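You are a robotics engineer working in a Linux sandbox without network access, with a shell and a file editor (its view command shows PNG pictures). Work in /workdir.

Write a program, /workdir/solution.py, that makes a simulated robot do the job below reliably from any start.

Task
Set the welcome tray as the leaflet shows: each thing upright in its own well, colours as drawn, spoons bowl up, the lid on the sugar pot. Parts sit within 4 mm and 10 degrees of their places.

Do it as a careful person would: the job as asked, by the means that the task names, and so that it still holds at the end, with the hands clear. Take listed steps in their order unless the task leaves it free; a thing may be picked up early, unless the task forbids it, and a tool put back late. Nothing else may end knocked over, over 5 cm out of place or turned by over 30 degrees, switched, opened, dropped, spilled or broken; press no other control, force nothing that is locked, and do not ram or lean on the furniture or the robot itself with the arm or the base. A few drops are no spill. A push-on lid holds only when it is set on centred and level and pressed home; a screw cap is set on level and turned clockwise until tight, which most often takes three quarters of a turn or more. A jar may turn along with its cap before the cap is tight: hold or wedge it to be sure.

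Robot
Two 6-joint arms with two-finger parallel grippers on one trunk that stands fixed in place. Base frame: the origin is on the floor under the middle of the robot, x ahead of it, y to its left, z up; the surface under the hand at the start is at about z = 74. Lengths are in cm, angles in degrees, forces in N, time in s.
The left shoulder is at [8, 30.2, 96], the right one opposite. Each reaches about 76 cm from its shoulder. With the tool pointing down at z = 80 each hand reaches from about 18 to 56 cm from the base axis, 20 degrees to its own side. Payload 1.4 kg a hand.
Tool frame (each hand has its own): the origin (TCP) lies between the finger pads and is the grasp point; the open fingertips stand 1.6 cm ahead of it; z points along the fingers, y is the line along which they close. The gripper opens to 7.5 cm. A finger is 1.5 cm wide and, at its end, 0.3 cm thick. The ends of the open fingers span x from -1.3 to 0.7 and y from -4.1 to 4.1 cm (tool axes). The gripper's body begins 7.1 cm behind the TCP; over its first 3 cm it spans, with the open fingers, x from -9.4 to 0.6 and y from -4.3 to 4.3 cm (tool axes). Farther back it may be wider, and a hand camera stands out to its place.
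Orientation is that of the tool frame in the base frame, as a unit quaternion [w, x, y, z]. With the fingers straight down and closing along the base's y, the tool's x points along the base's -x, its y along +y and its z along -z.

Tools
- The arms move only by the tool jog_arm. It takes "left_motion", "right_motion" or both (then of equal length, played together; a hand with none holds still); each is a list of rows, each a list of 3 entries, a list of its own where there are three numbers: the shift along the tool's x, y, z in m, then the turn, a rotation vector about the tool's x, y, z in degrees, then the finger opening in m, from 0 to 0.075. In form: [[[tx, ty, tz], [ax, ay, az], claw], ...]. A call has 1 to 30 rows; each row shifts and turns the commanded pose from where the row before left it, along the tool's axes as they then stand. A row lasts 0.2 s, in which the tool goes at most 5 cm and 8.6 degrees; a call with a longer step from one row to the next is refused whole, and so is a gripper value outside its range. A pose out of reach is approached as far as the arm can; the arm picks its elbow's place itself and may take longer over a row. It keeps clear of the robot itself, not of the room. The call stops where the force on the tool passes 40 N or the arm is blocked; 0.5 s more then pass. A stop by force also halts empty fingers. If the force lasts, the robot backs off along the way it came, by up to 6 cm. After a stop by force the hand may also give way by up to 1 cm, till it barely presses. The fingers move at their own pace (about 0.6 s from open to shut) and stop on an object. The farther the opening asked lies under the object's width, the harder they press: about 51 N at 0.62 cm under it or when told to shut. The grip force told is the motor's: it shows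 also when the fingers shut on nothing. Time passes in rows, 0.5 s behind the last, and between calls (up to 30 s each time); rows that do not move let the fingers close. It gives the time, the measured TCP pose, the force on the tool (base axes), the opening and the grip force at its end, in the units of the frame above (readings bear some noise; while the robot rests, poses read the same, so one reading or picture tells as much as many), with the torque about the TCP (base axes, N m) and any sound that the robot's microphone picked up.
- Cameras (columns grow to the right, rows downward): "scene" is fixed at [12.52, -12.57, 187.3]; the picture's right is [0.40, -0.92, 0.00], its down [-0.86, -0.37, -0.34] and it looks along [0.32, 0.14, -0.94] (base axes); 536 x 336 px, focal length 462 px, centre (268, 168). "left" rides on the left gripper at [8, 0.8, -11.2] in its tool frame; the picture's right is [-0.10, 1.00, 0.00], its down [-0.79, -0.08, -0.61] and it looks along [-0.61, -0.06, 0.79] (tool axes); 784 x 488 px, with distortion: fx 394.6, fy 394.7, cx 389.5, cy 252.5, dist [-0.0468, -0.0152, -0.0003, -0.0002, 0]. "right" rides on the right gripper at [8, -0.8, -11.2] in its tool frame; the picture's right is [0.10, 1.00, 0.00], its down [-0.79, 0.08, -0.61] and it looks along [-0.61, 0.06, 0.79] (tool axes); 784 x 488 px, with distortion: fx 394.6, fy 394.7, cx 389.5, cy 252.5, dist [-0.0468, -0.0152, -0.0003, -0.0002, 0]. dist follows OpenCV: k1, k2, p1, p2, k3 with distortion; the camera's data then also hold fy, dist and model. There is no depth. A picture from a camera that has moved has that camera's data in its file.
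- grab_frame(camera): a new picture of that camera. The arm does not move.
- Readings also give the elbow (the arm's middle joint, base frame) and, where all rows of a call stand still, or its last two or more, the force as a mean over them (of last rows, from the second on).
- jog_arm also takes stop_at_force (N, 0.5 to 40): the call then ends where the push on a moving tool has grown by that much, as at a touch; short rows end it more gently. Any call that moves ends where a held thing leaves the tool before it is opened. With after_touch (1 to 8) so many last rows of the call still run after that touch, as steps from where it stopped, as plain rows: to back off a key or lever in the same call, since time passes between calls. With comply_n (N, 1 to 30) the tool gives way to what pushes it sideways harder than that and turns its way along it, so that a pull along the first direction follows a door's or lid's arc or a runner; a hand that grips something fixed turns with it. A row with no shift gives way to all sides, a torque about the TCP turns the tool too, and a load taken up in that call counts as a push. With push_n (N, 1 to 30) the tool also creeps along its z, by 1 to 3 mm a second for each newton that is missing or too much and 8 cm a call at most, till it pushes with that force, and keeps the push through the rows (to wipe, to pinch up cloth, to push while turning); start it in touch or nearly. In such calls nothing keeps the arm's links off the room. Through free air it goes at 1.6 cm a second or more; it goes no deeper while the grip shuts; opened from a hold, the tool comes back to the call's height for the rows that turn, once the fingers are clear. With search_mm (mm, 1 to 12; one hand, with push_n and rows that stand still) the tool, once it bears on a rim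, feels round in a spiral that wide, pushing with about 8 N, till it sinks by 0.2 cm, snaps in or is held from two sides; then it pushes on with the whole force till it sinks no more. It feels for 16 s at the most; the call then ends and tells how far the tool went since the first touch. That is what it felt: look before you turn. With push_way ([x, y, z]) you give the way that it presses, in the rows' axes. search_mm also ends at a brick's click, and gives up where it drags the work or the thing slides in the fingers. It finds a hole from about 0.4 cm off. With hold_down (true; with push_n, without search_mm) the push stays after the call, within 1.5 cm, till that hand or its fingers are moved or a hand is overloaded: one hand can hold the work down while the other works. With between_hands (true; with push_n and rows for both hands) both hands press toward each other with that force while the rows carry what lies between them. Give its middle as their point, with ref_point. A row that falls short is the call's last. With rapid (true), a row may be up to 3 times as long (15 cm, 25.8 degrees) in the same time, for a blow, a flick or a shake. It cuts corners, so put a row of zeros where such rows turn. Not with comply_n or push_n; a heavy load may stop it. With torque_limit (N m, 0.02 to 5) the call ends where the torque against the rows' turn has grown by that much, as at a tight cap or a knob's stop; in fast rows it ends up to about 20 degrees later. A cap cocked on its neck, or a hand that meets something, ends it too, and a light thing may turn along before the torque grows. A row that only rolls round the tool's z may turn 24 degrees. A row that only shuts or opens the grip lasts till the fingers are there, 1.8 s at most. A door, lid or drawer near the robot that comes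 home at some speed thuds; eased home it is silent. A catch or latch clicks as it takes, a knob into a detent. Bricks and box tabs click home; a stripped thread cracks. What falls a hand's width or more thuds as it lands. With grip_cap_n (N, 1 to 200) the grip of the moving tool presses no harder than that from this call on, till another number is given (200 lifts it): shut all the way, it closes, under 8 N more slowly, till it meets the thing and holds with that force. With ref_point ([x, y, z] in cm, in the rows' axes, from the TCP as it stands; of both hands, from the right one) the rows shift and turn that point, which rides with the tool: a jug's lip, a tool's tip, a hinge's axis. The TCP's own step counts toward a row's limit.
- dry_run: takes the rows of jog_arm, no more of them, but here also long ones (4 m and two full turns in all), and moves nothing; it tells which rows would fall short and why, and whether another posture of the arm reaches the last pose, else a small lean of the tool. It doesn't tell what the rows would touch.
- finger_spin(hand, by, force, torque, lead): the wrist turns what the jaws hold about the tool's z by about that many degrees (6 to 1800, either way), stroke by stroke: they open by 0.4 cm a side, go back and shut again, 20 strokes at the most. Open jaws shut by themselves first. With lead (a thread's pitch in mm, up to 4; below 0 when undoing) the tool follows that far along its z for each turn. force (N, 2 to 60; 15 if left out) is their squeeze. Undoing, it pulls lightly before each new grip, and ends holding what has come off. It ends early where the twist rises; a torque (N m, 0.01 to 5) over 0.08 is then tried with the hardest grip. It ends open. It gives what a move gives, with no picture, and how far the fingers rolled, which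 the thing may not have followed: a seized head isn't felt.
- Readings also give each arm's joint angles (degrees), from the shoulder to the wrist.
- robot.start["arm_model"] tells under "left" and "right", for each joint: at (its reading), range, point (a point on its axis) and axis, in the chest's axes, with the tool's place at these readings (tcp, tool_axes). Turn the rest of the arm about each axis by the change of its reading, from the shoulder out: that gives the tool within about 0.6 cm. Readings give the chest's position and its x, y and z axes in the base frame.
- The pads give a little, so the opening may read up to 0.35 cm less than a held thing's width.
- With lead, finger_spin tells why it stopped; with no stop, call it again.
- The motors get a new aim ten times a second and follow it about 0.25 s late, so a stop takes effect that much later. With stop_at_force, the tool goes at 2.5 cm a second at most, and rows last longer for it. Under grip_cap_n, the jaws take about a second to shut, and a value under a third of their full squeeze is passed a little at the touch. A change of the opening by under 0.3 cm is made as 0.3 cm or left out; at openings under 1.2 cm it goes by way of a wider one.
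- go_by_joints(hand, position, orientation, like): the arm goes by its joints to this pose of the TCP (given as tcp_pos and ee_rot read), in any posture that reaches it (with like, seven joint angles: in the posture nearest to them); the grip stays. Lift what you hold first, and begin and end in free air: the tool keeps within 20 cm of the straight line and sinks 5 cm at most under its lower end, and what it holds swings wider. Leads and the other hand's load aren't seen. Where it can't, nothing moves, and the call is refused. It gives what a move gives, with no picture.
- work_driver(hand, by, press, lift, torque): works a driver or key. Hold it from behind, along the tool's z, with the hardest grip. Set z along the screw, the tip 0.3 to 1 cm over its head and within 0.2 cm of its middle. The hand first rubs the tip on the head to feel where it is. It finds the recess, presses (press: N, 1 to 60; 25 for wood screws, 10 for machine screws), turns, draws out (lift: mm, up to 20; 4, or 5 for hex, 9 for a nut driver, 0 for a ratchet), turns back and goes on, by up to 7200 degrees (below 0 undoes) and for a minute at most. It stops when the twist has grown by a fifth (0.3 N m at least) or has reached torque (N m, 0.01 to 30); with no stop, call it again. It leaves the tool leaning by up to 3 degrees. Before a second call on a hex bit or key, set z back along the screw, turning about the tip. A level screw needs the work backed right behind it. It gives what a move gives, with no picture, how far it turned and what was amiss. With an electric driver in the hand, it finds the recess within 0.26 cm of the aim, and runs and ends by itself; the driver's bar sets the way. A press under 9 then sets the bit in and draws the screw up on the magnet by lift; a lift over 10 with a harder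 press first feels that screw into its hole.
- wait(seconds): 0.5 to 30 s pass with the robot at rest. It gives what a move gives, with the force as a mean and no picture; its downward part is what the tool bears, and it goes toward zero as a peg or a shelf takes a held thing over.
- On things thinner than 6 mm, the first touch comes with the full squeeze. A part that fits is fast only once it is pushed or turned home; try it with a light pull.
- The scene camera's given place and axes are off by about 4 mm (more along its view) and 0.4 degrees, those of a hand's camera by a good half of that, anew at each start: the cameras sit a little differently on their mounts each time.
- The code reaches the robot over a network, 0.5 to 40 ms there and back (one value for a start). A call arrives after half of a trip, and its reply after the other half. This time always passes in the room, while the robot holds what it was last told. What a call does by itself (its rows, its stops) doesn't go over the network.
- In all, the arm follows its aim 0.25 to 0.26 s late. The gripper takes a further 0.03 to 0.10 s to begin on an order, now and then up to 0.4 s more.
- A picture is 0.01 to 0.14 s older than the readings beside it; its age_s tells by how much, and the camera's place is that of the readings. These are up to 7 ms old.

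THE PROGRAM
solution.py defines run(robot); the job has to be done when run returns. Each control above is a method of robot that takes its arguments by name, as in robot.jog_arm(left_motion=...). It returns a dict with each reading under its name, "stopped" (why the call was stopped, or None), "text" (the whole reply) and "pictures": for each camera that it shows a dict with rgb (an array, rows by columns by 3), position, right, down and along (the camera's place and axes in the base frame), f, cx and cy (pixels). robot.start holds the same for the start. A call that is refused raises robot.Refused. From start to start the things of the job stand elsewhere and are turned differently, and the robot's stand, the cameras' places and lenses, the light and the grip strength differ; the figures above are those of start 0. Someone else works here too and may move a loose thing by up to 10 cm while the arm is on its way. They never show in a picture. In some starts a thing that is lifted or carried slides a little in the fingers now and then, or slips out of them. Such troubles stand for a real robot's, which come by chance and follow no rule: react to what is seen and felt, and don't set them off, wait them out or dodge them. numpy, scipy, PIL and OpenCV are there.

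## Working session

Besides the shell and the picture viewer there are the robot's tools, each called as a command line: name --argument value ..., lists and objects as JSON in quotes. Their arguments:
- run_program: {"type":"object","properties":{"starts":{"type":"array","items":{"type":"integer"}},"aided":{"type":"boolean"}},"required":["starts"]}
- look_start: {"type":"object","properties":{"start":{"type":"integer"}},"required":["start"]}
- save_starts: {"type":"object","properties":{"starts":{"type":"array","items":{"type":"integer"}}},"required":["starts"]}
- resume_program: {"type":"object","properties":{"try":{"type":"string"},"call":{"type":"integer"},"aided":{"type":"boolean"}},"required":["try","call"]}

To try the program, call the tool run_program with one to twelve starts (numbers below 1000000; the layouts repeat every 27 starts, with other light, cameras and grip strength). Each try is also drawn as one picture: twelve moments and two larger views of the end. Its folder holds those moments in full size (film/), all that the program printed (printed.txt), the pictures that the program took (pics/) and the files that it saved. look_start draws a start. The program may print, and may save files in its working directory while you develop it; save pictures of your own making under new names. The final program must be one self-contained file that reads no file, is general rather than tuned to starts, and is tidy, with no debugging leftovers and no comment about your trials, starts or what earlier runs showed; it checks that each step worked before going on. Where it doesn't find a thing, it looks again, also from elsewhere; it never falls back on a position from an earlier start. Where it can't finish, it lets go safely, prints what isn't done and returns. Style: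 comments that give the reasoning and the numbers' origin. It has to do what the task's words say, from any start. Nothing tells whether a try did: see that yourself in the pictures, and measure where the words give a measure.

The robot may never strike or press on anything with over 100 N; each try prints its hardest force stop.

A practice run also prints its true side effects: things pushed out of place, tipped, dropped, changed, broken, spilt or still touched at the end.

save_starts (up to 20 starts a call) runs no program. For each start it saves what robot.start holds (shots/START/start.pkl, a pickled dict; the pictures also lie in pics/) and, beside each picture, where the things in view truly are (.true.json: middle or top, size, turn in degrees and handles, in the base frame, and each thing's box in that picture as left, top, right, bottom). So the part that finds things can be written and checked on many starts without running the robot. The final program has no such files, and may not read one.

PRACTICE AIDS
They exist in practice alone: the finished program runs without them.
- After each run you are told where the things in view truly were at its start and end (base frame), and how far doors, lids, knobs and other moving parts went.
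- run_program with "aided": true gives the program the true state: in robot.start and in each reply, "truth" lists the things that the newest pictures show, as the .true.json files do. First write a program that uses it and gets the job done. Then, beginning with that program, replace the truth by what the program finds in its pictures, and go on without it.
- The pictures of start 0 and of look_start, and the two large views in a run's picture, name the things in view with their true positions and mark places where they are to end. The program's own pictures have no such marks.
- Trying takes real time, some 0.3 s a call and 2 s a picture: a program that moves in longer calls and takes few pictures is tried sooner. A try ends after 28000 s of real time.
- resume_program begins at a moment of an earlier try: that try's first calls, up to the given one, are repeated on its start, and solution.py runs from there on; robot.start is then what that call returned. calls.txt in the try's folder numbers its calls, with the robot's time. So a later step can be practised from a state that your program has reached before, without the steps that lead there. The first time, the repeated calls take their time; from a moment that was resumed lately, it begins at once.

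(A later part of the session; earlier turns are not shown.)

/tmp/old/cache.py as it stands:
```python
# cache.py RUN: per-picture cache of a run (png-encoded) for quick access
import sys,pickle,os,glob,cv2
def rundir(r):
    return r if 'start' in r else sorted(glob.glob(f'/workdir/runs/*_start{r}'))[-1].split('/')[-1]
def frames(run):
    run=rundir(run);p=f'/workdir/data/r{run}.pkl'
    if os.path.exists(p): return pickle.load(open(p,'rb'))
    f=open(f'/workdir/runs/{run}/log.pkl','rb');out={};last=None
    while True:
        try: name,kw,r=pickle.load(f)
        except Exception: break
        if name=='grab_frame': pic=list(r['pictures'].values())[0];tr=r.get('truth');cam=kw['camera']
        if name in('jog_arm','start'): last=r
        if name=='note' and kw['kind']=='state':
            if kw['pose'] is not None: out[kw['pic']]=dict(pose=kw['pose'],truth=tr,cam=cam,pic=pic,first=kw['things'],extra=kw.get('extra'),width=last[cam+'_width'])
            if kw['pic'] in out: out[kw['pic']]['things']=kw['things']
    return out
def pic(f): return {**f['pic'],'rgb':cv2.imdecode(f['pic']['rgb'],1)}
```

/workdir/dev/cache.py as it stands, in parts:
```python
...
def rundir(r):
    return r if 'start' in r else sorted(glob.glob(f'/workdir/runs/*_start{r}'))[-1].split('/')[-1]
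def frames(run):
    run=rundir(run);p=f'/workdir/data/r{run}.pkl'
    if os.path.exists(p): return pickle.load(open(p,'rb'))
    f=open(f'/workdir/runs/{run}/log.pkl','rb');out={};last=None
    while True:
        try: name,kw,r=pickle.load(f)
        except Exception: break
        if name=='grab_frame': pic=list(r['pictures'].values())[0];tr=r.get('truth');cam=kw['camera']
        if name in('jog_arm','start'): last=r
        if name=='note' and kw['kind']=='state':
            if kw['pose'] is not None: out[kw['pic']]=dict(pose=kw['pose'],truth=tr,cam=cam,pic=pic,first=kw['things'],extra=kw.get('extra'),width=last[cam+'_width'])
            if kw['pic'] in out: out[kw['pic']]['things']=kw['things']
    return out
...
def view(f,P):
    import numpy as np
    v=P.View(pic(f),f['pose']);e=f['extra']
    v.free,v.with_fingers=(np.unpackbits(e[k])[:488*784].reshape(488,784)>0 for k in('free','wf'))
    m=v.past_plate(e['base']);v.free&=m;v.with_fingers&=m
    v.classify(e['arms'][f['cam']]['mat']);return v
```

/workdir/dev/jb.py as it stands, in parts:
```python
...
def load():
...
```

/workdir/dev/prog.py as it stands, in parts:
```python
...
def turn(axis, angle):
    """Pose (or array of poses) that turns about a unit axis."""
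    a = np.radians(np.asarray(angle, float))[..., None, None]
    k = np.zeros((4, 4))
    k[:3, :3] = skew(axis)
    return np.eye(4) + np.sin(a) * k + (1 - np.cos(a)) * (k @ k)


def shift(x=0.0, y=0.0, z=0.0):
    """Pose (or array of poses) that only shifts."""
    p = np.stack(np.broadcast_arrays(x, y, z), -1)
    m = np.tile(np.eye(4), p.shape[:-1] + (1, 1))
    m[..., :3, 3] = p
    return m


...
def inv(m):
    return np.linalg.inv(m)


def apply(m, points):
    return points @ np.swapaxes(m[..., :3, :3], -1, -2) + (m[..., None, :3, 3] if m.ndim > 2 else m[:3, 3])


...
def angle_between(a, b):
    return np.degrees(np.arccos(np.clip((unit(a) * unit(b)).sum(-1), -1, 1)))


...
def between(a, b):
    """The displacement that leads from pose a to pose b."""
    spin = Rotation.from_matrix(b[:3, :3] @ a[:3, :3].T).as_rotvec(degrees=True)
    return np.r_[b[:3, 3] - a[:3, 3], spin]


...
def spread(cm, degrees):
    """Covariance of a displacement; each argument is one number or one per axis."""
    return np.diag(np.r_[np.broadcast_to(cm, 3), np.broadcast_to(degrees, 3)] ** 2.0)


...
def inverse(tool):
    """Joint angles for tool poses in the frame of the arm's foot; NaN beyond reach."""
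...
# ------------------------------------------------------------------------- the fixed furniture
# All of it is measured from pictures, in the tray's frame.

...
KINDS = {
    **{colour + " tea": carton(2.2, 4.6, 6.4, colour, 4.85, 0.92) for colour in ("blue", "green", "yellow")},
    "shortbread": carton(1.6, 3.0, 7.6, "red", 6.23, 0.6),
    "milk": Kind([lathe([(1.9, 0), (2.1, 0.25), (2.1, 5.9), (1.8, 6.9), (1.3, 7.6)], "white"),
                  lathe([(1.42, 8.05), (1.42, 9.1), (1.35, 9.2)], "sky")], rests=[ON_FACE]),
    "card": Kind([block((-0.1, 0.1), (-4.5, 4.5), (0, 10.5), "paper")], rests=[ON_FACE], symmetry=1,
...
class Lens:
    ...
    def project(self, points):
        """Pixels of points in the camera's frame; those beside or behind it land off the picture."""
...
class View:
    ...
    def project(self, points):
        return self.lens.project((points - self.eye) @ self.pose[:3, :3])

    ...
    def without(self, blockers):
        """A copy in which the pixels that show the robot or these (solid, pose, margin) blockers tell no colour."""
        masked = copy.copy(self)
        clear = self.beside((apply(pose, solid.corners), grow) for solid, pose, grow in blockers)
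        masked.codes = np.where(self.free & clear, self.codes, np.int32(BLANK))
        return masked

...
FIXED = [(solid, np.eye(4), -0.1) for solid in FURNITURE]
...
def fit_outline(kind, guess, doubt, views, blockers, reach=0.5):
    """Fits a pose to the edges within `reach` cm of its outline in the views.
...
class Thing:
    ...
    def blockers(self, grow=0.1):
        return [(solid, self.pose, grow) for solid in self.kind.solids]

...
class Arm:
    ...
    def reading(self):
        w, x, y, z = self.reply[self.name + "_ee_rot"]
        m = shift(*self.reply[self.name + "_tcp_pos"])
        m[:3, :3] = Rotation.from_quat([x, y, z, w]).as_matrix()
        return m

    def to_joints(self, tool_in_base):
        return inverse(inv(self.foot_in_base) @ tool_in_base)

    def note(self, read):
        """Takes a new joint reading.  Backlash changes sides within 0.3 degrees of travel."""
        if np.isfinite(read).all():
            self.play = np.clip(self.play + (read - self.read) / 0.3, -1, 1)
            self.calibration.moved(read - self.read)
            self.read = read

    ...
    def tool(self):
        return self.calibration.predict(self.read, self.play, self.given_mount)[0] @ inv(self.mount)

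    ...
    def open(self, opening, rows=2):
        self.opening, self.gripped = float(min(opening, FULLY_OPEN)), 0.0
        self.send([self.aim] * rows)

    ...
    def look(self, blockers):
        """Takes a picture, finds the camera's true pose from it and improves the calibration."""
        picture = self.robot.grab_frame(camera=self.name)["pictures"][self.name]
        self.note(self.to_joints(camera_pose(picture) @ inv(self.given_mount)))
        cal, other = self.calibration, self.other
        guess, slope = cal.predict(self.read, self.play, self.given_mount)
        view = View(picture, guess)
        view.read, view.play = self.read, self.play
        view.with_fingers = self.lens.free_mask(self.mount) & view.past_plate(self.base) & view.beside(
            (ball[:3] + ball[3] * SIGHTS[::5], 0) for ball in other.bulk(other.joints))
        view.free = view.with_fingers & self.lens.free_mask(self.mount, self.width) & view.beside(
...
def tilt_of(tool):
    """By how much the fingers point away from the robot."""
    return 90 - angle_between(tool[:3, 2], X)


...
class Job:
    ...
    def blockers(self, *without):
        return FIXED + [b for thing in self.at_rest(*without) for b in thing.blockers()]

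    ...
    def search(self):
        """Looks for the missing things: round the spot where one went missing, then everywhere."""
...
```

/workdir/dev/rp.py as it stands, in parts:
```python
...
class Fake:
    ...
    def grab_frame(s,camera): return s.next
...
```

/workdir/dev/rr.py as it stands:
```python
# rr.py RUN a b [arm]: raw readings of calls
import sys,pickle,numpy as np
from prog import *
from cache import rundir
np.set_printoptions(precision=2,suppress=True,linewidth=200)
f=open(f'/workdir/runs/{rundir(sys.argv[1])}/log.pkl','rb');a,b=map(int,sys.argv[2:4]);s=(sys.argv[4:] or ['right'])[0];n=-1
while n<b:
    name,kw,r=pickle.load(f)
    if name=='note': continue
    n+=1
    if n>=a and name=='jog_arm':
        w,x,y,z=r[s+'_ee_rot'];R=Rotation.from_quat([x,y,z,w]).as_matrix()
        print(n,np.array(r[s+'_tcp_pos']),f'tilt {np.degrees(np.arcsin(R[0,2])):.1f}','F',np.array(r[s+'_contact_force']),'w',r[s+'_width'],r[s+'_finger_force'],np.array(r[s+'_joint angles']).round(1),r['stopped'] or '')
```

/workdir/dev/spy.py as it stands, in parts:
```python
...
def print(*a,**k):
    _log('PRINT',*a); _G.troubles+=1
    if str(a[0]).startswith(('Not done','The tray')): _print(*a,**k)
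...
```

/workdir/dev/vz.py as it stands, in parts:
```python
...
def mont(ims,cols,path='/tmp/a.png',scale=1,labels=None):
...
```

```bash
cd /workdir/dev; cat > fk.py <<'E'
# fk.py RUN...: fingertips during stand_up, in polar coordinates about the slot's rim (lean toward the robot, radius)
import sys,pickle,glob,re,time,numpy as np,cv2
import prog as P,st
from cache import rundir
np.set_printoptions(precision=2,suppress=True,linewidth=200)
for run in map(rundir,sys.argv[1:]):
  L=open(f'/workdir/runs/{run}/log.txt').read();m=re.search(r'(\d+) ===== card',L);n0=int(m[1]);m2=re.search(r'(\d+) ===== ',L[m.end():]);n1=int(m2[1]) if m2 else 1e9
  J=st.job(run,n0);A={a.name:a for a in J.arms};f=open(f'/workdir/runs/{run}/log.pkl','rb');n=-1;pend=None;print(run);show=0;lastw=9;prev=[]
  while n<n1:
    try: name,kw,r=pickle.load(f)
    except Exception: break
    if name!='note': n+=1
    if n<=n0: continue
    if name=='jog_arm':
        a=A[[k for k in kw if 'motion' in k][0].split('_')[0]];a.reply=r;a.width=r[a.name+'_width'];a.note(a.to_joints(a.reading()))
        if a.load is not None and a.load.name=='card' and abs(a.tool[1,3]-2)<5 or show:
            T=a.tool;tips=P.apply(T,np.array([[0.1,s*a.width/2,1.6] for s in (1,-1)]))-(10.25,2,77.4);tips=tips[np.argsort(tips[:,0])]
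            c=P.apply(T@a.hold,np.array([[-.1,-4.5,0],[-.1,4.5,0],[0,0,10.5]]))-(10.25,2,77.4)
            s=f"{n} w{a.width:.2f} tilt {P.tilt_of(T):.1f} "+' '.join(f'[{np.degrees(np.arctan2(-t[0],t[2])):.1f} r{np.hypot(t[0],t[2]):.2f}]' for t in tips)+f' y{tips[0,1]:.2f} held: {c[0]} {c[1]} lean {np.degrees(np.arcsin(-(T@a.hold)[0,2])):.1f}'
            if a.width>1 and lastw<1: show=6;print(*prev[-3:],sep='\n')
            if show: print(s[:s.index('held')]);show-=1
            prev.append(s);lastw=a.width
    if name=='grab_frame': pend=(kw['camera'],r)
    if name=='note' and pend and kw['pose'] is not None:
        cam,r=pend;pend=None;J.things=[P.Thing(*t) for t in kw['things']]
        for k,e in kw['extra']['arms'].items(): A[k].hold=e['hold'] if e['hold'] is not None else A[k].hold;A[k].load=None if e['load'] is None else J.things[e['load']]
        p=r['pictures'][cam];A[cam].robot.grab_frame=lambda **k:{'pictures':{cam:{**p,'rgb':cv2.imdecode(p['rgb'],1)}}}
        A[cam].look(J.blockers())
    elif name=='note' and kw.get('extra'):
        for k,e in kw['extra']['arms'].items(): A[k].hold=e['hold'] if e['hold'] is not None else A[k].hold
E
export OMP_NUM_THREADS=1; python fk.py 22 21 23 25 2
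```

```text
052_start22
484 w0.14 tilt 27.1 [26.5 r9.39] [25.6 r9.39] y-1.47 held: [ 0.1  -4.2  -0.36] [-0.12  4.68  1.08] lean 27.1
487 w0.14 tilt 27.2 [27.3 r9.36] [26.4 r9.36] y-1.52 held: [-0.02 -4.58 -0.41] [-0.09  4.35  0.73] lean 27.4
488 w0.17 tilt 27.4 [26.1 r9.58] [25.1 r9.59] y-1.48 held: [ 0.09 -4.54 -0.1 ] [0.03 4.39 1.03] lean 27.5
489 w1.16 tilt 28.9 [24.7 r9.67] [17.9 r9.82] y-1.17 
490 w1.16 tilt 31.9 [16.8 r7.61] [8.7 r8.00] y-1.25 
491 w3.06 tilt 31.9 [22.7 r7.35] [1.7 r8.42] y-1.18 
492 w3.06 tilt 36.3 [3.5 r6.84] [-13.2 r8.89] y-1.15 
493 w3.06 tilt 35.9 [-1.1 r6.57] [-17.2 r8.77] y-1.23 
494 w3.06 tilt 35.3 [6.1 r5.97] [-13.5 r7.94] y-1.49 
494 w3.06 tilt 35.3 [6.1 r5.97] [-13.5 r7.94] y-1.49 held: [ 6.17 -4.79 -1.04] [ 5.66  4.17 -0.4 ] lean 35.6
497 w0.00 tilt 36.2 [-6.4 r7.36] [-6.4 r7.36] y-1.53 held: [ 5.85 -4.76  0.24] [5.89 4.24 0.24] lean 36.3
498 w0.00 tilt 35.9 [-5.8 r7.46] [-5.8 r7.46] y-1.55 held: [ 5.74 -4.81  0.33] [5.78 4.19 0.3 ] lean 36.0
501 w1.19 tilt 36.1 [-2.7 r7.28] [-9.3 r8.09] y-1.49 
502 w1.19 tilt 35.8 [-1.4 r10.31] [-6.3 r11.08] y-1.53 
504 w7.48 tilt 13.3 [36.6 r20.13] [38.1 r17.55] y2.07 
507 w7.48 tilt 0.6 [46.4 r18.62] [37.9 r20.28] y-16.69 
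510 w7.48 tilt 18.9 [35.4 r31.14] [28.3 r32.81] y4.51 
513 w7.48 tilt 12.7 [31.9 r29.76] [17.5 r28.93] y-1.38 
052_start21
743 w0.09 tilt 23.4 [24.1 r9.23] [23.5 r9.23] y-1.33 held: [ 0.02 -4.55 -0.45] [-0.17  4.37  0.77] lean 24.2
746 w0.09 tilt 23.4 [24.0 r9.27] [23.4 r9.27] y-1.30 held: [ 0.02 -4.43 -0.59] [-0.05  4.5   0.51] lean 24.1
747 w0.09 tilt 23.4 [24.0 r9.27] [23.4 r9.27] y-1.30 held: [ 0.02 -4.43 -0.59] [-0.05  4.5   0.51] lean 24.1
748 w1.20 tilt 23.4 [27.4 r9.27] [20.0 r9.29] y-1.29 
749 w1.20 tilt 27.5 [11.1 r7.93] [3.3 r8.39] y-1.01 
750 w2.69 tilt 27.4 [16.5 r7.71] [-1.0 r8.72] y-1.05 
751 w2.69 tilt 29.4 [6.3 r6.74] [-10.8 r8.26] y-1.28 
752 w2.69 tilt 30.3 [-1.3 r6.71] [-16.5 r8.51] y-1.15 
753 w2.69 tilt 29.6 [5.5 r6.11] [-12.8 r7.69] y-1.35 
052_start23
402 w0.10 tilt 17.2 [17.8 r9.02] [17.1 r9.02] y-1.37 held: [-0.03 -4.71 -0.38] [-0.12  4.23  0.62] lean 17.7
405 w0.10 tilt 17.2 [17.3 r9.26] [16.7 r9.26] y-1.32 held: [ 0.05 -4.55 -0.5 ] [0.01 4.38 0.62] lean 17.8
406 w0.10 tilt 17.2 [17.3 r9.26] [16.7 r9.26] y-1.32 held: [ 0.05 -4.55 -0.5 ] [0.01 4.38 0.62] lean 17.8
407 w1.19 tilt 18.5 [16.6 r9.28] [9.4 r9.41] y-1.12 
408 w1.19 tilt 19.7 [13.2 r7.34] [4.3 r7.60] y-1.05 
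409 w2.11 tilt 19.9 [16.7 r7.13] [0.6 r7.59] y-1.17 
410 w2.08 tilt 20.5 [13.3 r6.81] [-2.8 r7.40] y-1.27 
411 w2.05 tilt 19.5 [12.0 r6.86] [-3.8 r7.45] y-1.26 
412 w2.08 tilt 19.9 [12.5 r6.80] [-3.6 r7.40] y-1.27 
052_start25
381 w0.13 tilt 10.3 [11.2 r8.25] [10.3 r8.25] y-1.21 held: [-0.09 -4.52 -0.72] [-0.11  4.42  0.37] lean 10.3
384 w0.13 tilt 10.3 [10.8 r8.35] [10.0 r8.35] y-1.13 held: [-0.03 -4.42 -0.78] [-0.05  4.51  0.34] lean 10.4
385 w0.17 tilt 10.2 [11.1 r8.31] [9.9 r8.31] y-1.17 held: [-0.06 -4.45 -0.83] [-0.08  4.48  0.3 ] lean 10.3
386 w1.18 tilt 10.9 [12.2 r8.28] [4.1 r8.34] y-1.05 
387 w1.15 tilt 11.6 [9.4 r7.42] [0.6 r7.56] y-0.98 
388 w1.47 tilt 11.8 [10.1 r7.31] [-1.2 r7.51] y-0.99 
389 w1.47 tilt 13.2 [3.7 r6.85] [-7.8 r7.26] y-1.00 
390 w1.47 tilt 13.7 [-1.7 r7.09] [-12.4 r7.63] y-1.06 
391 w1.47 tilt 13.0 [3.3 r6.78] [-8.3 r7.19] y-1.27 
052_start2
443 w0.13 tilt 14.8 [14.4 r8.40] [13.5 r8.40] y-1.23 held: [ 0.23 -4.36 -1.12] [ 0.18  4.57 -0.01] lean 14.8
446 w0.13 tilt 14.6 [14.7 r8.46] [13.9 r8.46] y-1.12 held: [ 0.04 -4.25 -0.67] [-0.03  4.68  0.42] lean 14.8
447 w0.17 tilt 14.7 [14.3 r8.43] [13.2 r8.43] y-1.20 held: [ 0.13 -4.35 -0.68] [0.08 4.59 0.4 ] lean 14.9
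448 w1.18 tilt 16.5 [11.7 r8.46] [3.9 r8.64] y-0.78 
449 w1.17 tilt 17.6 [10.1 r7.18] [1.1 r7.42] y-1.05 
450 w1.87 tilt 17.4 [13.3 r7.13] [-1.1 r7.50] y-1.09 
451 w1.87 tilt 19.3 [5.6 r6.73] [-8.6 r7.41] y-1.16 
452 w1.87 tilt 19.9 [-0.5 r6.94] [-13.5 r7.80] y-1.10 
453 w1.87 tilt 19.8 [3.7 r6.79] [-10.1 r7.53] y-1.27 
```

```bash
cd /workdir/dev; cat > op.py <<'E'
import sys,pickle,numpy as np
from prog import *
from cache import rundir
np.set_printoptions(precision=2,suppress=True,linewidth=200)
for run in sys.argv[1:]:
  f=open(f'/workdir/runs/{rundir(run)}/log.pkl','rb');n=-1;last={};pre={}
  while True:
    try: name,kw,r=pickle.load(f)
    except Exception: break
    if name=='note': continue
    n+=1
    if name=='jog_arm':
        s=[k for k in kw if 'motion' in k][0].split('_')[0];l=last.get(s)
        if l and l[s+'_finger_force']>5 and r[s+'_finger_force']<1:
            print(n,s[0],l[s+'_width'],'rel',np.array(l[s+'_joint angles'])-pre[s][s+'_joint angles'],'open',np.array(r[s+'_tcp_pos'])-l[s+'_tcp_pos'],np.array(r[s+'_joint angles'])-l[s+'_joint angles'],r['text'][:0])
        pre[s]=l;last[s]=r
E
python op.py 23 | head -30; python - <<'E'
import pickle
f=open('/workdir/runs/052_start22/log.pkl','rb');n=-1
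while n<490:
    name,kw,r=pickle.load(f)
    if name=='note': continue
    n+=1
    if n in(487,488,489): print(n,kw,r['text'][:700],'\n')
E
```

```text
112 l 4.46 rel [-0.1  0.   0.  -0.1  0.1 -0.1  0. ] open [ 0.   -0.02  0.01] [ 0.1  0.   0.  -0.1  0.   0.   0. ] 
148 l 4.46 rel [ 0.   0.1  0.  -0.3  0.2  0.   0. ] open [0.02 0.   0.03] [ 0.   0.   0.   0.   0.   0.  -0.1] 
186 l 4.46 rel [-0.1  0.1  0.  -0.8  0.9  0.   0. ] open [ 0.05 -0.09  0.13] [ 0.   0.   0.  -0.1 -0.1  0.   0. ] 
225 r 1.52 rel [ 0.  -0.1  0.   0.   0.1  0.   0. ] open [0.04 0.02 0.  ] [ 0.   0.   0.   0.  -0.1  0.   0. ] 
245 r 1.52 rel [ 0.  -0.6  0.   2.1 -1.8  0.   0. ] open [ 0.01  0.   -0.08] [ 0.   0.   0.   0.1 -0.1  0.   0.1] 
299 r 1.49 rel [ 0.  -0.1  0.   0.   0.1  0.  -0.1] open [-0.02 -0.01 -0.01] [0.  0.1 0.  0.  0.1 0.  0. ] 
358 r 4.03 rel [ 0.1 -0.1  0.   0.   0.   0.   0. ] open [ 0.06 -0.02  0.06] [-0.1  0.   0.  -0.1 -0.1  0.   0. ] 
407 r 0.1 rel [0. 0. 0. 0. 0. 0. 0.] open [0.6  0.16 0.25] [ 0.   0.   0.   0.  -1.5  0.4 -0.4] 
455 l 3.89 rel [0.1 0.  0.  0.  0.1 0.  0. ] open [ 0.   -0.02  0.01] [ 0.   0.   0.   0.  -0.1  0.   0.3] 
493 l 3.89 rel [-0.1 -0.1  0.   0.  -0.1  0.   0. ] open [ 0.09 -0.05  0.05] [ 0.   0.   0.  -0.1  0.   0.   0. ] 
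531 l 3.86 rel [ 0.1  0.   0.  -0.3  0.3  0.   0. ] open [ 0.1  -0.06 -0.05] [-0.1  0.   0.   0.4 -0.7 -0.1  0. ] 
570 r 5.15 rel [ 0.1  0.   0.  -0.1  0.1  0.   0. ] open [0.16 0.   0.13] [-0.1 -0.1  0.  -0.3  0.1  0.   0. ] 
593 r 0.0 rel [  4.6  -5.9   0.  -15.7  21.1  -0.2  -0.2] open [ 0.02  0.07 -0.01] [0. 0. 0. 0. 0. 0. 0.] 
633 r 1.29 rel [ 0.  -0.1  0.   0.1 -0.1 -0.1  0. ] open [0.01 0.04 0.  ] [ 0.   0.   0.   0.  -0.1  0.1  0. ] 
677 r 2.05 rel [ 0.  -0.2  0.   0.1 -0.2  0.1  0. ] open [-0.05  0.   -0.03] [0.  0.  0.  0.1 0.1 0.  0. ] 
721 r 2.05 rel [ 0.  -0.1  0.   0.   0.   0.  -0.1] open [ 0.   -0.01  0.  ] [0. 0. 0. 0. 0. 0. 0.] 
766 l 3.46 rel [ 0.  -0.1  0.   0.1  0.  -0.1  0. ] open [ 0.   -0.02 -0.01] [ 0.   0.   0.   0.  -0.1  0.   0. ] 
802 l 3.46 rel [ 0.  -0.1  0.   0.   0.   0.   0.1] open [ 0.03 -0.03 -0.01] [ 0.1  0.   0.   0.  -0.1 -0.1  0. ] 
858 l 3.43 rel [ 0.1  0.   0.   0.  -0.2  0.   0.5] open [-0.01 -0.02 -0.01] [0.1 0.  0.  0.  0.  0.2 0. ] 
895 l 3.5 rel [ 0.  -0.1  0.   0.2 -0.3  0.   0. ] open [ 0.05 -0.03  0.12] [ 0.   0.   0.  -0.2  0.1  0.   0. ] 
934 r 5.71 rel [ 0.1 -0.1  0.  -0.1  0.1  0.   0. ] open [0.02 0.01 0.01] [0. 0. 0. 0. 0. 0. 0.] 
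1011 r 5.68 rel [ 0.  -0.1  0.  -0.3  0.3 -0.1  0. ] open [ 0.01  0.01 -0.01] [0.1 0.  0.  0.  0.  0.3 0. ] 
487 {'right_motion': [[[-0.0009595410946268501, -0.0014553340743636055, -0.002631094348089675], [0.11303449819201983, -0.6249074951105023, 0.03193853944326686], 0.0], [[-0.001059609585410186, -0.0015596232391985865, -0.0028522534864249137], [0.1250882728834873, -0.6746354468269553, 0.02959963156780062], 0.0], [[-0.00038471359152282504, -0.0005491259800651704, -0.001009075506981887], [0.04496556435948285, -0.23846363099168277, 0.009244654189533212], 0.0], [[0.0, 0.0, 0.0], [-3.1805546814635168e-15, 1.2435905641148528e-15, 6.923658569239104e-16], 0.0]]} t: 756.0
left_tcp_pos: [34.1, 6.1, 91.51]
left_ee_rot: [0.324, -0.395, 0.86, 0.001]
left_contact_force: [0.0, 0.7, 1.0]
left_moment: [-0.03, 0.03, 0.0]
left_width: 7.51
left_finger_force: 0.1
left_joint angles: [50.3, 11.6, 0.0, 109.5, 47.7, 126.3, 95.9]
left_elbow: [10.7, 24.41, 121.91]
right_tcp_pos: [58.14, -6.65, 87.87]
right_ee_rot: [0.248, -0.662, 0.7, -0.103]
right_contact_force: [-2.9, -1.3, -1.0]
right_moment: [0.02, -0.04, 0.02]
right_width: 0.14
right_finger_force: 31.3
right_joint angles: [29.2, 48.7, 0.0, 64.3, 36.2, 94.4, -58.8]
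right_elbow: [25.11, -19.37, 113.39]
right joints allow a turn about the tool's z of: [180.0, -50.0]
chest position: [-0.02, 0.01, 95.98]
chest axes: [ 

488 {'right_motion': [[[0.0, 0.0, 0.0], [-3.1805546814635168e-15, 1.2435905641148528e-15, 6.923658569239104e-16], 0.0], [[0.0, 0.0, 0.0], [-3.1805546814635168e-15, 1.2435905641148528e-15, 6.923658569239104e-16], 0.0], [[0.0, 0.0, 0.0], [-3.1805546814635168e-15, 1.2435905641148528e-15, 6.923658569239104e-16], 0.0], [[0.0, 0.0, 0.0], [-3.1805546814635168e-15, 1.2435905641148528e-15, 6.923658569239104e-16], 0.0]], 'grip_cap_n': 9.0} t: 757.9
left_tcp_pos: [34.1, 6.1, 91.5]
left_ee_rot: [0.324, -0.395, 0.86, 0.001]
left_contact_force: [-0.2, 0.4, 0.3]
left_mean force: [-0.1, 0.27, 0.46]
left_moment: [0.0, 0.04, -0.02]
left_width: 7.51
left_finger_force: 0.0
left_joint angles: [50.3, 11.6, 0.0, 109.5, 47.7, 126.3, 95.9]
left_elbow: [10.7, 24.41, 121.91]
right_tcp_pos: [58.2, -6.61, 88.14]
right_ee_rot: [0.248, -0.662, 0.7, -0.104]
right_contact_force: [-2.2, -1.2, -0.7]
right_mean force: [-3.86, -1.99, -0.65]
right_moment: [-0.02, -0.03, 0.01]
right_width: 0.17
right_finger_force: 12.3
right_joint angles: [29.2, 48.7, 0.0, 63.7, 36.7, 94.4, -58.8]
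right_elbow: [25.12, -19.29, 113.41]
right joints allow a turn about the to 

489 {'right_motion': [[[0.0, 0.0, 0.0], [-3.1805546814635168e-15, 1.2435905641148528e-15, 6.923658569239104e-16], 0.012], [[0.0, 0.0, 0.0], [-3.1805546814635168e-15, 1.2435905641148528e-15, 6.923658569239104e-16], 0.012]]} t: 759.0
left_tcp_pos: [34.1, 6.1, 91.5]
left_ee_rot: [0.324, -0.395, 0.86, 0.001]
left_contact_force: [0.1, 0.6, -0.1]
left_mean force: [0.06, 0.1, 0.44]
left_moment: [-0.04, 0.02, -0.01]
left_width: 7.51
left_finger_force: 0.2
left_joint angles: [50.3, 11.6, 0.0, 109.5, 47.7, 126.3, 95.9]
left_elbow: [10.7, 24.41, 121.91]
right_tcp_pos: [58.78, -6.32, 88.58]
right_ee_rot: [0.261, -0.66, 0.696, -0.11]
right_contact_force: [0.4, 0.0, -0.4]
right_mean force: [0.14, -0.1, 0.26]
right_moment: [0.0, -0.08, 0.05]
right_width: 1.16
right_finger_force: 0.1
right_joint angles: [29.2, 48.7, 0.0, 63.4, 35.3, 94.5, -59.2]
right_elbow: [25.12, -19.29, 113.41]
right joints allow a turn about the tool's z 
```

```bash
cd /workdir/dev; cat > /tmp/t1.py <<'E'
import sys,numpy as np
import prog as P
from prog import *
from cache import frames,view
np.set_printoptions(precision=2,suppress=True,linewidth=200)
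F=frames('052_start22');fs=[F[k] for k in (99,100,101,102,103,104)];V=[view(f,P) for f in fs]
T=[Thing(*t) for t in fs[2]['first']];bl=FIXED+[b for t in T for b in t.blockers()]
V=[v.without([b for t in T for b in t.blockers()]) for v in V]
K=KINDS['card'];R=[]
for x in (9.5,10.3):
  for y in (-2,0,2):
    for a in (60,70,80):
      for h in(-8,8):
        p,_,s=fit_outline(K,shift(x,y,77.5)@turn(Z,h)@turn(Y,a),spread(1,10),V,bl,1.2);R.append((s,p))
for s,p in sorted(R,key=lambda r:-r[0])[:4]: print(round(s,2),apply(p,np.array([[0,-4.5,0],[0,4.5,0],[0,0,10.5]])).ravel(),angle_between(p[:3,2],Z))
E
export OMP_NUM_THREADS=1; PYTHONPATH=.:$PYTHONPATH python /tmp/t1.py; sed -i "s/'F',np.array(r\[s+'_contact_force'\]),/'F',np.array(r[s+'_contact_force']),'M',np.array(r[s+'_moment']),/" rr.py; python rr.py 052_start22 469 497 | cut -c1-170; ls ../runs/052_start22/film; grep -n "^ *48[0-9]\|^ *49[0-9]" ../runs/052_start22/calls.txt | cut -c1-100
```

```text
0.61 [ 9.55 -2.44 77.24 10.17  6.54 77.2  18.93  1.44 82.47] 60.00885338570254
0.6 [ 9.88 -2.45 77.16 10.37  6.53 77.34 19.2   1.44 82.49] 60.03913173696653
0.57 [10.37 -2.36 77.14 10.1   6.63 76.95 19.54  2.51 81.9 ] 62.47667981445944
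0.54 [10.12 -2.32 77.57 10.06  6.67 77.21 19.34  2.43 82.36] 61.74841085424681
469 [58.66 -5.55 89.39] tilt 28.9 F [2.8 1.3 0.2] M [-0.05 -0.01  0.  ] w 0.14 31.1 [ 30.9  54.3   0.   50.5  46.6  98.4 -57.2] 
472 [58.54 -6.07 89.  ] tilt 28.3 F [ 2.6  2.4 -0.5] M [-0.05  0.04 -0.01] w 0.14 31.2 [ 29.7  51.4   0.   56.4  42.4  95.4 -58.4] 
473 [58.61 -6.   88.77] tilt 28.3 F [-3.6 -2.4 -0.4] M [ 0.02  0.04 -0.01] w 0.14 30.6 [ 29.8  51.7   0.   56.5  42.1  95.4 -58.4] 
474 [58.78 -5.9  88.13] tilt 29.2 F [-0.1  0.3  2.4] M [-0.05  0.07 -0.01] w 0.14 31.2 [ 29.9  51.7   0.   58.4  39.3  95.7 -58.2] 
475 [58.74 -5.91 88.11] tilt 29.3 F [-2.  -0.9  0.3] M [ 0.   -0.02 -0.06] w 0.14 31.1 [ 29.9  51.5   0.   58.8  39.1  95.7 -58.2] 
476 [58.86 -5.89 88.15] tilt 27.8 F [-2.8 -1.5  1.1] M [-0.07 -0.1   0.01] w 0.14 31.2 [ 29.6  53.3   0.   54.6  42.7  94.9 -58. ] 
477 [58.9  -5.84 88.17] tilt 29.3 F [3.  1.9 1.2] M [-0.05  0.04  0.  ] w 0.14 31.2 [ 29.8  51.9   0.   58.   39.4  95.6 -58.2] 
478 [58.63 -5.93 88.25] tilt 27.5 F [4.6 2.  1.5] M [-0.1  -0.02 -0.01] w 0.14 30.9 [ 29.6  52.7   0.   55.5  42.7  94.7 -58.1] 
479 [58.62 -5.91 88.3 ] tilt 29.3 F [3.7 1.9 1.9] M [0.04 0.13 0.  ] w 0.14 30.4 [ 29.9  51.    0.   59.3  39.   95.7 -58.2] 
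480 [58.23 -5.82 87.87] tilt 27.3 F [-1.7 -1.6 -0.7] M [ 0.02 -0.09  0.  ] w 0.14 30.7 [ 29.9  52.2   0.   57.1  41.9  94.8 -57.9] 
481 [58.14 -5.91 87.82] tilt 28.9 F [1.9 2.2 1.5] M [-0.01  0.08  0.  ] w 0.14 30.8 [ 30.2  50.4   0.   61.2  38.2  95.8 -58.1] 
482 [58.2  -6.8  87.89] tilt 28.9 F [1.8 2.7 0.4] M [ 0.01  0.05 -0.04] w 0.14 31.1 [ 29.   48.5   0.   64.6  36.1  94.3 -59.3] 
483 [58.2  -6.94 87.99] tilt 28.8 F [-1.   1.6 -0.3] M [ 0.06  0.   -0.01] w 0.14 31.0 [ 28.8  48.4   0.   64.5  36.4  94.  -59.5] 
484 [58.2  -6.58 87.83] tilt 28.7 F [-2.9 -1.4  0.6] M [0.03 0.03 0.04] w 0.14 31.3 [ 29.2  49.2   0.   63.2  37.   94.5 -58.8] 
487 [58.14 -6.65 87.87] tilt 28.9 F [-2.9 -1.3 -1. ] M [ 0.02 -0.04  0.02] w 0.14 31.3 [ 29.2  48.7   0.   64.3  36.2  94.4 -58.8] 
488 [58.2  -6.61 88.14] tilt 29.0 F [-2.2 -1.2 -0.7] M [-0.02 -0.03  0.01] w 0.17 12.3 [ 29.2  48.7   0.   63.7  36.7  94.4 -58.8] 
489 [58.78 -6.32 88.58] tilt 30.6 F [ 0.4  0.  -0.4] M [ 0.   -0.08  0.05] w 1.16 0.1 [ 29.2  48.7   0.   63.4  35.3  94.5 -59.2] 
490 [60.5  -6.36 86.99] tilt 33.5 F [-2.  -0.5  0.8] M [0.   0.04 0.  ] w 1.16 0.1 [ 29.1  51.8   0.   63.2  30.4  96.9 -62.7] 
491 [60.64 -6.29 86.98] tilt 33.5 F [-3.1 -1.3  0.4] M [ 0.01 -0.02 -0.01] w 3.06 0.0 [ 29.1  52.1   0.   62.7  30.6  96.9 -62.9] 
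492 [62.92 -6.34 87.11] tilt 37.9 F [0.2 0.1 0.6] M [0.01 0.04 0.03] w 3.06 0.1 [ 28.6  54.6   0.   60.3  26.5  98.8 -64.8] 
493 [63.46 -6.43 86.84] tilt 37.5 F [-2.8 -2.2  0.5] M [-0.02 -0.01 -0.02] w 3.06 0.1 [ 28.2  56.3   0.   57.4  28.   98.4 -64.8] 
494 [62.74 -6.58 86.32] tilt 37.0 F [ 3.7  1.6 -0.1] M [0.   0.05 0.02] w 3.06 0.1 [ 28.4  55.1   0.   60.6  26.5  98.6 -64.5] 
497 [62.88 -6.59 86.75] tilt 37.9 F [ 1.6  2.  -0.1] M [-0.03  0.02 -0.02] w 0.0 44.1 [ 28.4  54.6   0.   61.   26.   98.8 -64.5] 
00_0s.png
01_59s.png
02_112s.png
03_230s.png
04_359s.png
05_552s.png
06_798s.png
07_988s.png
08_1216s.png
09_1581s.png
10_1947s.png
11_2346s.png
480:480 745.1 s jog_arm
481:481 747.0 s jog_arm
482:482 749.8 s jog_arm
483:483 751.5 s jog_arm
484:484 753.6 s jog_arm
485:485 753.7 s grab_frame
486:486 753.8 s grab_frame
487:487 756.0 s jog_arm
488:488 757.9 s jog_arm
489:489 759.0 s jog_arm
490:490 761.3 s jog_arm
491:491 762.4 s jog_arm
492:492 764.6 s jog_arm
493:493 766.1 s jog_arm
494:494 767.9 s jog_arm
495:495 767.9 s grab_frame
496:496 768.6 s grab_frame
497:497 771.8 s jog_arm
498:498 773.1 s jog_arm
499:499 773.2 s dry_run
```

```bash
cd /workdir/dev; cat > rp.sh <<'E'
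# rp.sh RUN a b cam: solution.py that replays the logged calls a+1..b with a picture after each
cat > ../solution.py <<F
import pickle,cv2
def run(robot):
    f=open('/workdir/runs/$1/log.pkl','rb');n=-1
    def pic(n): cv2.imwrite(f'p{n}.png',robot.grab_frame(camera='$4')['pictures']['$4']['rgb'][...,::-1])
    pic($2)
    while n<$3:
        name,kw,r=pickle.load(f)
        if name=='note': continue
        n+=1
        if n>$2 and name=='jog_arm':
            r=robot.jog_arm(**kw);print(n,r['right_tcp_pos'],r['right_width']);pic(n)
F
E
bash rp.sh 052_start22 487 494 left
```

```text
(no output)
```

resume_program --try "052_start22" --call 487 --aided true

```text
start 22: the program ran to its end; ended at 768 s after 15 calls; force stops 0; side effects: wt card is still touched; picture: runs/053_start22/film.png
truly, at the start (base frame, cm): blue tea carton middle [62.9, 16.5, 78.4], turned 40.0 degrees; green tea carton middle [61.5, 31.5, 78.4], turned -90.0 degrees; yellow tea carton middle [61.5, 23.7, 78.4], turned -90.0 degrees; shortbread packet middle [57.2, 40.4, 74.8], turned 179.0 degrees; shortbread packet middle [49.4, 26.9, 79.0], turned -105.0 degrees; small milk bottle middle [53.5, 17.0, 79.8], turned -90.0 degrees; mini red jam jar middle [45.0, 24.0, 77.4], turned -90.0 degrees; mini orange jam jar middle [37.7, -9.1, 77.4], turned -27.0 degrees; mini purple jam jar middle [46.3, 40.1, 76.0], turned 176.0 degrees; gold coffee capsule middle [56.3, 24.2, 76.7], turned 33.0 degrees; teal coffee capsule middle [43.0, 17.9, 76.7], turned -128.0 degrees; gold coffee capsule middle [36.4, 27.3, 76.7], turned -60.0 degrees; teal coffee capsule middle [37.7, 34.6, 76.7], turned -114.0 degrees; blue rimmed cup middle [32.6, -21.7, 78.1], turned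 159.0 degrees; coffee spoon middle [62.4, -30.2, 80.9], turned -90.0 degrees; blue rimmed cup middle [34.2, -48.4, 78.1], turned -85.0 degrees
truly, at the end (base frame, cm): blue tea carton middle [59.3, 6.7, 79.0], turned 89.0 degrees; green tea carton middle [59.3, 0.9, 79.0], turned -91.0 degrees; yellow tea carton middle [59.3, -4.8, 79.0], turned -90.0 degrees; shortbread packet middle [59.3, -15.4, 79.6], turned 91.0 degrees; shortbread packet middle [59.3, -11.1, 79.6], turned -90.0 degrees; small milk bottle middle [59.3, -21.7, 80.4], turned -116.0 degrees; mini red jam jar middle [45.0, 24.0, 77.4], turned -90.0 degrees; mini orange jam jar middle [37.7, -9.1, 77.4], turned -27.0 degrees; mini purple jam jar middle [46.3, 40.1, 76.0], turned 176.0 degrees; gold coffee capsule middle [56.3, 24.2, 76.7], turned 33.0 degrees; teal coffee capsule middle [43.0, 17.9, 76.7], turned -128.0 degrees; gold coffee capsule middle [36.4, 27.3, 76.7], turned -60.0 degrees; teal coffee capsule middle [37.7, 34.6, 76.7], turned -114.0 degrees; blue rimmed cup middle [32.6, -21.7, 78.1], turned 159.0 degrees; coffee spoon middle [62.4, -30.2, 80.9], turned -90.0 degrees; blue rimmed cup middle [34.2, -48.4, 78.1], turned -85.0 degrees
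488 [58.2, -6.61, 88.13] 0.17
489 [58.8, -6.33, 88.53] 1.16
490 [60.56, -6.44, 87.07] 1.16
491 [60.65, -6.44, 87.17] 3.06
492 [61.35, -6.45, 86.95] 3.03
493 [61.42, -6.44, 86.91] 3.03
494 [61.37, -6.42, 86.79] 3.03
```

```bash
cd /workdir/dev; python - <<'E'
import cv2,vz,numpy as np
ims=[cv2.imread(f'/workdir/runs/053_start22/p{n}.png')[::-1,::-1,::-1] for n in (487,488,489,490,491,492)]
import prog as P
from cache import frames,view
v=view(frames('052_start22')[98],P);u=v.project(np.array([8,1,84.]));u=(np.array([784,488])-u).astype(int);print(u)
ims=[cv2.resize(np.pad(i,((100,100),(100,100),(0,0)))[u[1]:u[1]+200,u[0]:u[0]+200],(480,480),interpolation=cv2.INTER_CUBIC) for i in ims]
ims=[(255*(i/255.)**.7).astype(np.uint8) for i in ims]
vz.mont(ims,3,labels=list(map(str,range(487,493))))
E
```

```text
[706 339]
```

View /tmp/a.png

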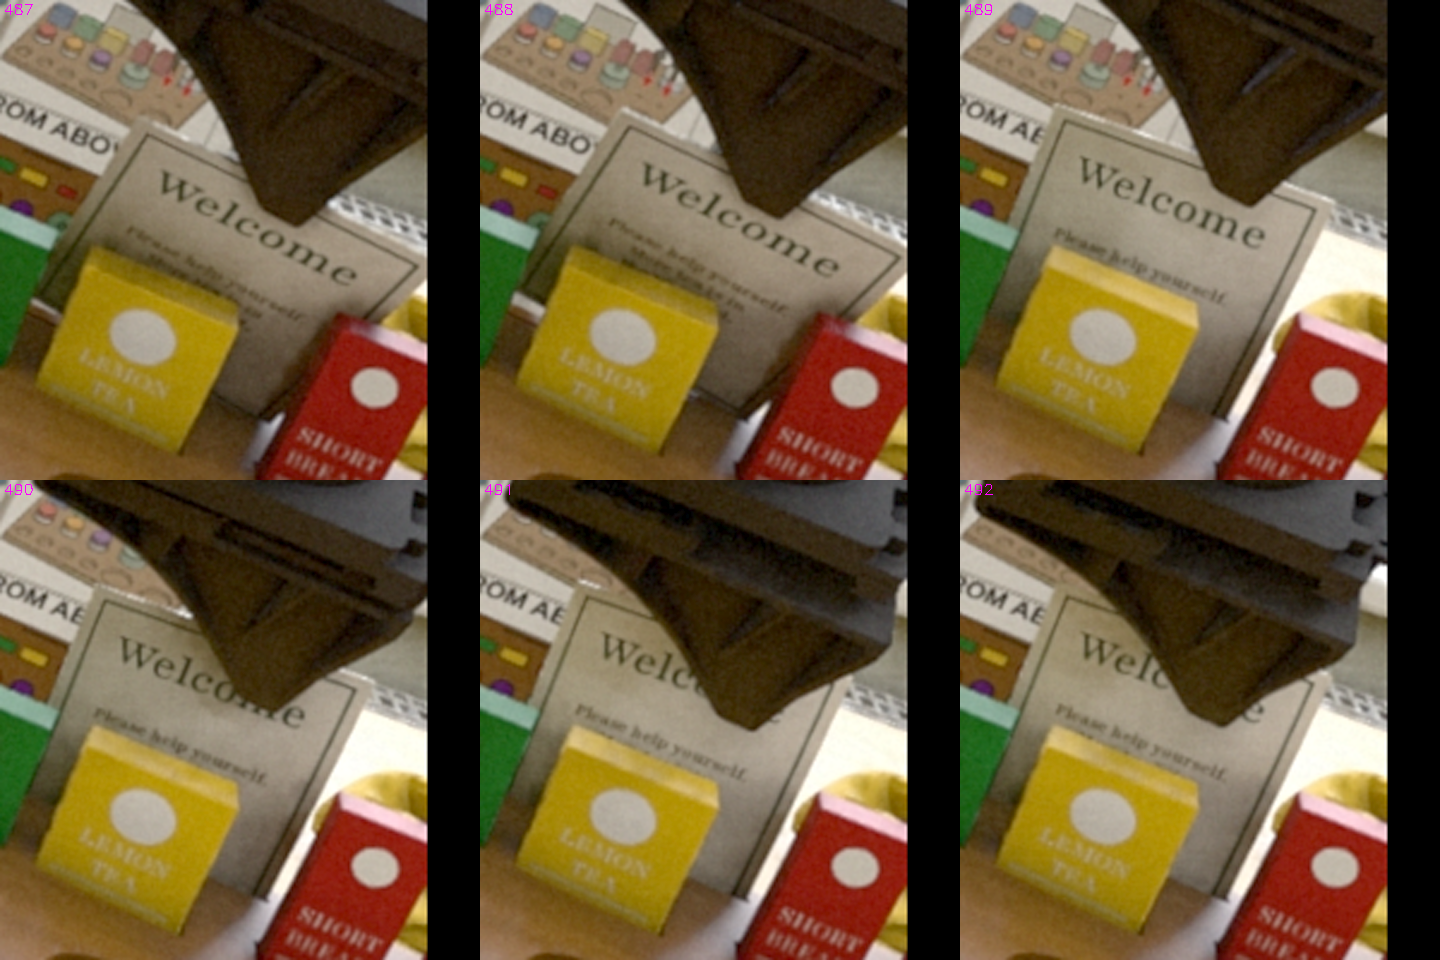

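```bash
cd /workdir/dev; cat > cq.py <<'E'
# cq.py RUN a b: commanded minus measured joints, the command summed up from the rows
import sys,pickle,numpy as np
from prog import *
from cache import rundir
np.set_printoptions(precision=2,suppress=True,linewidth=200,formatter={'float':'{:5.2f}'.format})
f=open(f'/workdir/runs/{rundir(sys.argv[1])}/log.pkl','rb');a,b=map(int,sys.argv[2:4]);s='right';n=-1;C=None;foot=shift(6,-30,96)
while n<b:
    name,kw,r=pickle.load(f)
    if name=='note': continue
    n+=1
    if n>=a and name=='jog_arm' and s+'_motion' in kw:
        w,x,y,z=r[s+'_ee_rot'];M=shift(*r[s+'_tcp_pos']);M[:3,:3]=Rotation.from_quat([x,y,z,w]).as_matrix()
        if C is None: C=M
        else:
            for t,rv,_ in kw[s+'_motion']:
                S=shift(*(100*np.array(t)));S[:3,:3]=Rotation.from_rotvec(rv,degrees=True).as_matrix();C=C@S
        print(n,inverse(inv(foot)@C)-inverse(inv(foot)@M),between(M,C)[:3],r[s+'_width'],r[s+'_finger_force'],r['stopped'] or '')
E
python cq.py 052_start22 469 502; python cq.py 052_start2 432 456
```

```text
469 [ 0.00  0.00  0.00  0.00  0.00  0.00] [ 0.00  0.00  0.00] 0.14 31.1 
472 [ 0.20  0.50 -0.71 -0.06 -0.50  0.08] [ 0.18  0.18 -0.01] 0.14 31.2 
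473 [ 0.34  1.05 -0.13 -0.57 -0.93  0.28] [ 0.05  0.13 -0.77] 0.14 30.6 
474 [ 0.28  1.50 -0.19 -0.14 -0.67  0.13] [-0.14  0.04 -1.27] 0.14 31.2 
475 [ 0.27  1.78 -0.78  0.57 -0.40  0.06] [-0.20  0.07 -1.32] 0.14 31.1 
476 [ 0.27  1.73 -0.97  1.88  0.24  0.43] [-0.67  0.03 -1.43] 0.14 31.2 
477 [ 0.26  1.16 -0.53  0.17 -0.83 -0.08] [-0.02  0.01 -0.76] 0.14 31.2 
478 [ 0.46  1.73 -0.65  1.37 -0.00  0.54] [-0.67  0.17 -1.52] 0.14 30.9 
479 [ 0.30  1.38 -0.79  0.24 -0.77  0.15] [-0.01  0.09 -0.85] 0.14 30.4 
480 [ 0.29  1.66 -1.26  1.71  0.14  0.59] [-0.50  0.12 -1.14] 0.14 30.7 
481 [ 0.35  1.06 -0.27 -0.45 -0.74  0.14] [ 0.03  0.19 -0.72] 0.14 30.8 
482 [-0.18  0.68 -0.91  0.86 -1.22 -0.10] [ 0.18 -0.50 -0.15] 0.14 31.1 
483 [-0.16  1.49 -1.47  1.31 -1.76  0.10] [ 0.18 -0.65 -0.63] 0.14 31.0 
484 [ 0.46  2.15 -1.53  0.54 -1.77  0.26] [ 0.10  0.02 -1.10] 0.14 31.3 
487 [ 0.25  1.32 -1.60  0.73 -0.60  0.11] [ 0.17  0.19 -0.37] 0.14 31.3 
488 [ 0.21  1.25 -0.90  0.12 -0.48  0.11] [ 0.11  0.15 -0.64] 0.17 12.3 
489 [ 0.15  1.27 -0.69  1.60 -0.22  0.36] [-0.47 -0.14 -1.08] 1.16 0.1 
490 [ 0.24  1.76 -1.56  0.52 -1.04 -0.22] [ 0.20  0.05 -0.78] 1.16 0.1 
491 [ 0.21  1.27 -0.68  0.07 -0.93 -0.05] [ 0.06 -0.02 -0.77] 3.06 0.0 
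492 [ 0.17  1.43 -0.87  0.34 -0.75  0.01] [ 0.00 -0.03 -0.92] 3.06 0.1 
493 [ 0.15  1.54 -1.04  0.49 -0.62 -0.11] [-0.00 -0.02 -0.97] 3.06 0.1 
494 [ 0.37  0.42 -0.60 -0.06 -0.98  0.11] [ 0.09  0.20  0.05] 3.06 0.1 
497 [ 0.37  1.01 -1.20  0.81 -0.72  0.10] [-0.05  0.21 -0.38] 0.0 44.1 
498 [ 0.36  0.20 -0.77  0.25 -0.85 -0.02] [ 0.10  0.22  0.32] 0.0 44.9 
501 [ 0.30  0.28 -0.56  0.21 -0.75 -0.10] [ 0.04  0.15  0.10] 1.19 0.1 
502 [ 0.33  0.39 -1.05  0.68 -0.72  0.06] [ 0.02  0.19  0.21] 1.19 0.1 
432 [ 0.00  0.00  0.00  0.00  0.00  0.00] [ 0.00  0.00  0.00] 0.13 33.6 
433 [ 0.07  0.26 -0.45  0.52 -0.29  0.27] [-0.06 -0.05 -0.01] 0.13 33.7 
434 [ 0.07 -0.30  0.66 -0.27 -0.55  0.49] [-0.10 -0.16 -0.02] 0.13 33.5 
435 [-0.02  1.06 -0.90  0.89 -0.34  0.49] [-0.10 -0.17 -0.49] 0.13 33.7 
436 [ 0.05  0.69 -0.58  2.29  0.70  0.86] [-0.88 -0.21 -0.46] 0.13 33.4 
437 [ 0.19  0.47 -0.27 -0.12 -0.76  0.38] [ 0.09  0.01 -0.21] 0.13 34.2 
438 [ 0.15  0.38 -0.42  1.92  0.46  0.71] [-0.76 -0.12 -0.23] 0.13 33.7 
439 [ 0.21 -0.17  0.17  0.12 -0.69  0.71] [-0.13 -0.06  0.09] 0.13 33.7 
440 [ 0.23  0.61  0.45 -0.32 -0.81  0.66] [-0.18 -0.12 -0.68] 0.13 34.5 
441 [-0.45 -0.59  0.37  1.05 -1.76  0.18] [-0.05 -1.07  0.35] 0.13 34.0 
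442 [-0.37 -0.61  0.04  1.48 -1.80  0.24] [-0.11 -1.03  0.51] 0.13 33.8 
443 [ 0.13  0.63  0.38 -0.01 -1.30  0.42] [-0.15 -0.37 -0.64] 0.13 34.3 
446 [ 0.04 -0.17 -0.15  0.34 -0.44  0.34] [-0.02 -0.10  0.22] 0.13 33.6 
447 [ 0.18 -0.26 -0.02  0.33 -0.34  0.33] [-0.12  0.01  0.23] 0.17 11.9 
448 [ 0.18 -0.28  0.15  2.29 -0.18  1.16] [-0.97 -0.40  0.00] 1.18 0.6 
449 [ 0.21 -0.21  0.28  0.51 -0.64  0.38] [-0.29 -0.15  0.04] 1.17 0.1 
450 [ 0.20 -0.30  0.41  0.24 -0.58  0.37] [-0.24 -0.11  0.06] 1.87 0.0 
451 [ 0.12 -0.37  0.11  0.21 -0.76  0.22] [-0.03 -0.14  0.30] 1.87 0.1 
452 [ 0.01  0.07 -0.38  0.64 -0.44  0.03] [-0.03 -0.15  0.12] 1.87 0.0 
453 [ 0.36 -0.77 -0.05  0.41 -0.77  0.43] [-0.08  0.10  0.72] 1.87 0.0 
456 [ 0.32 -0.20 -0.40  0.65 -0.68  0.33] [-0.10  0.07  0.37] 1.87 0.0 
```

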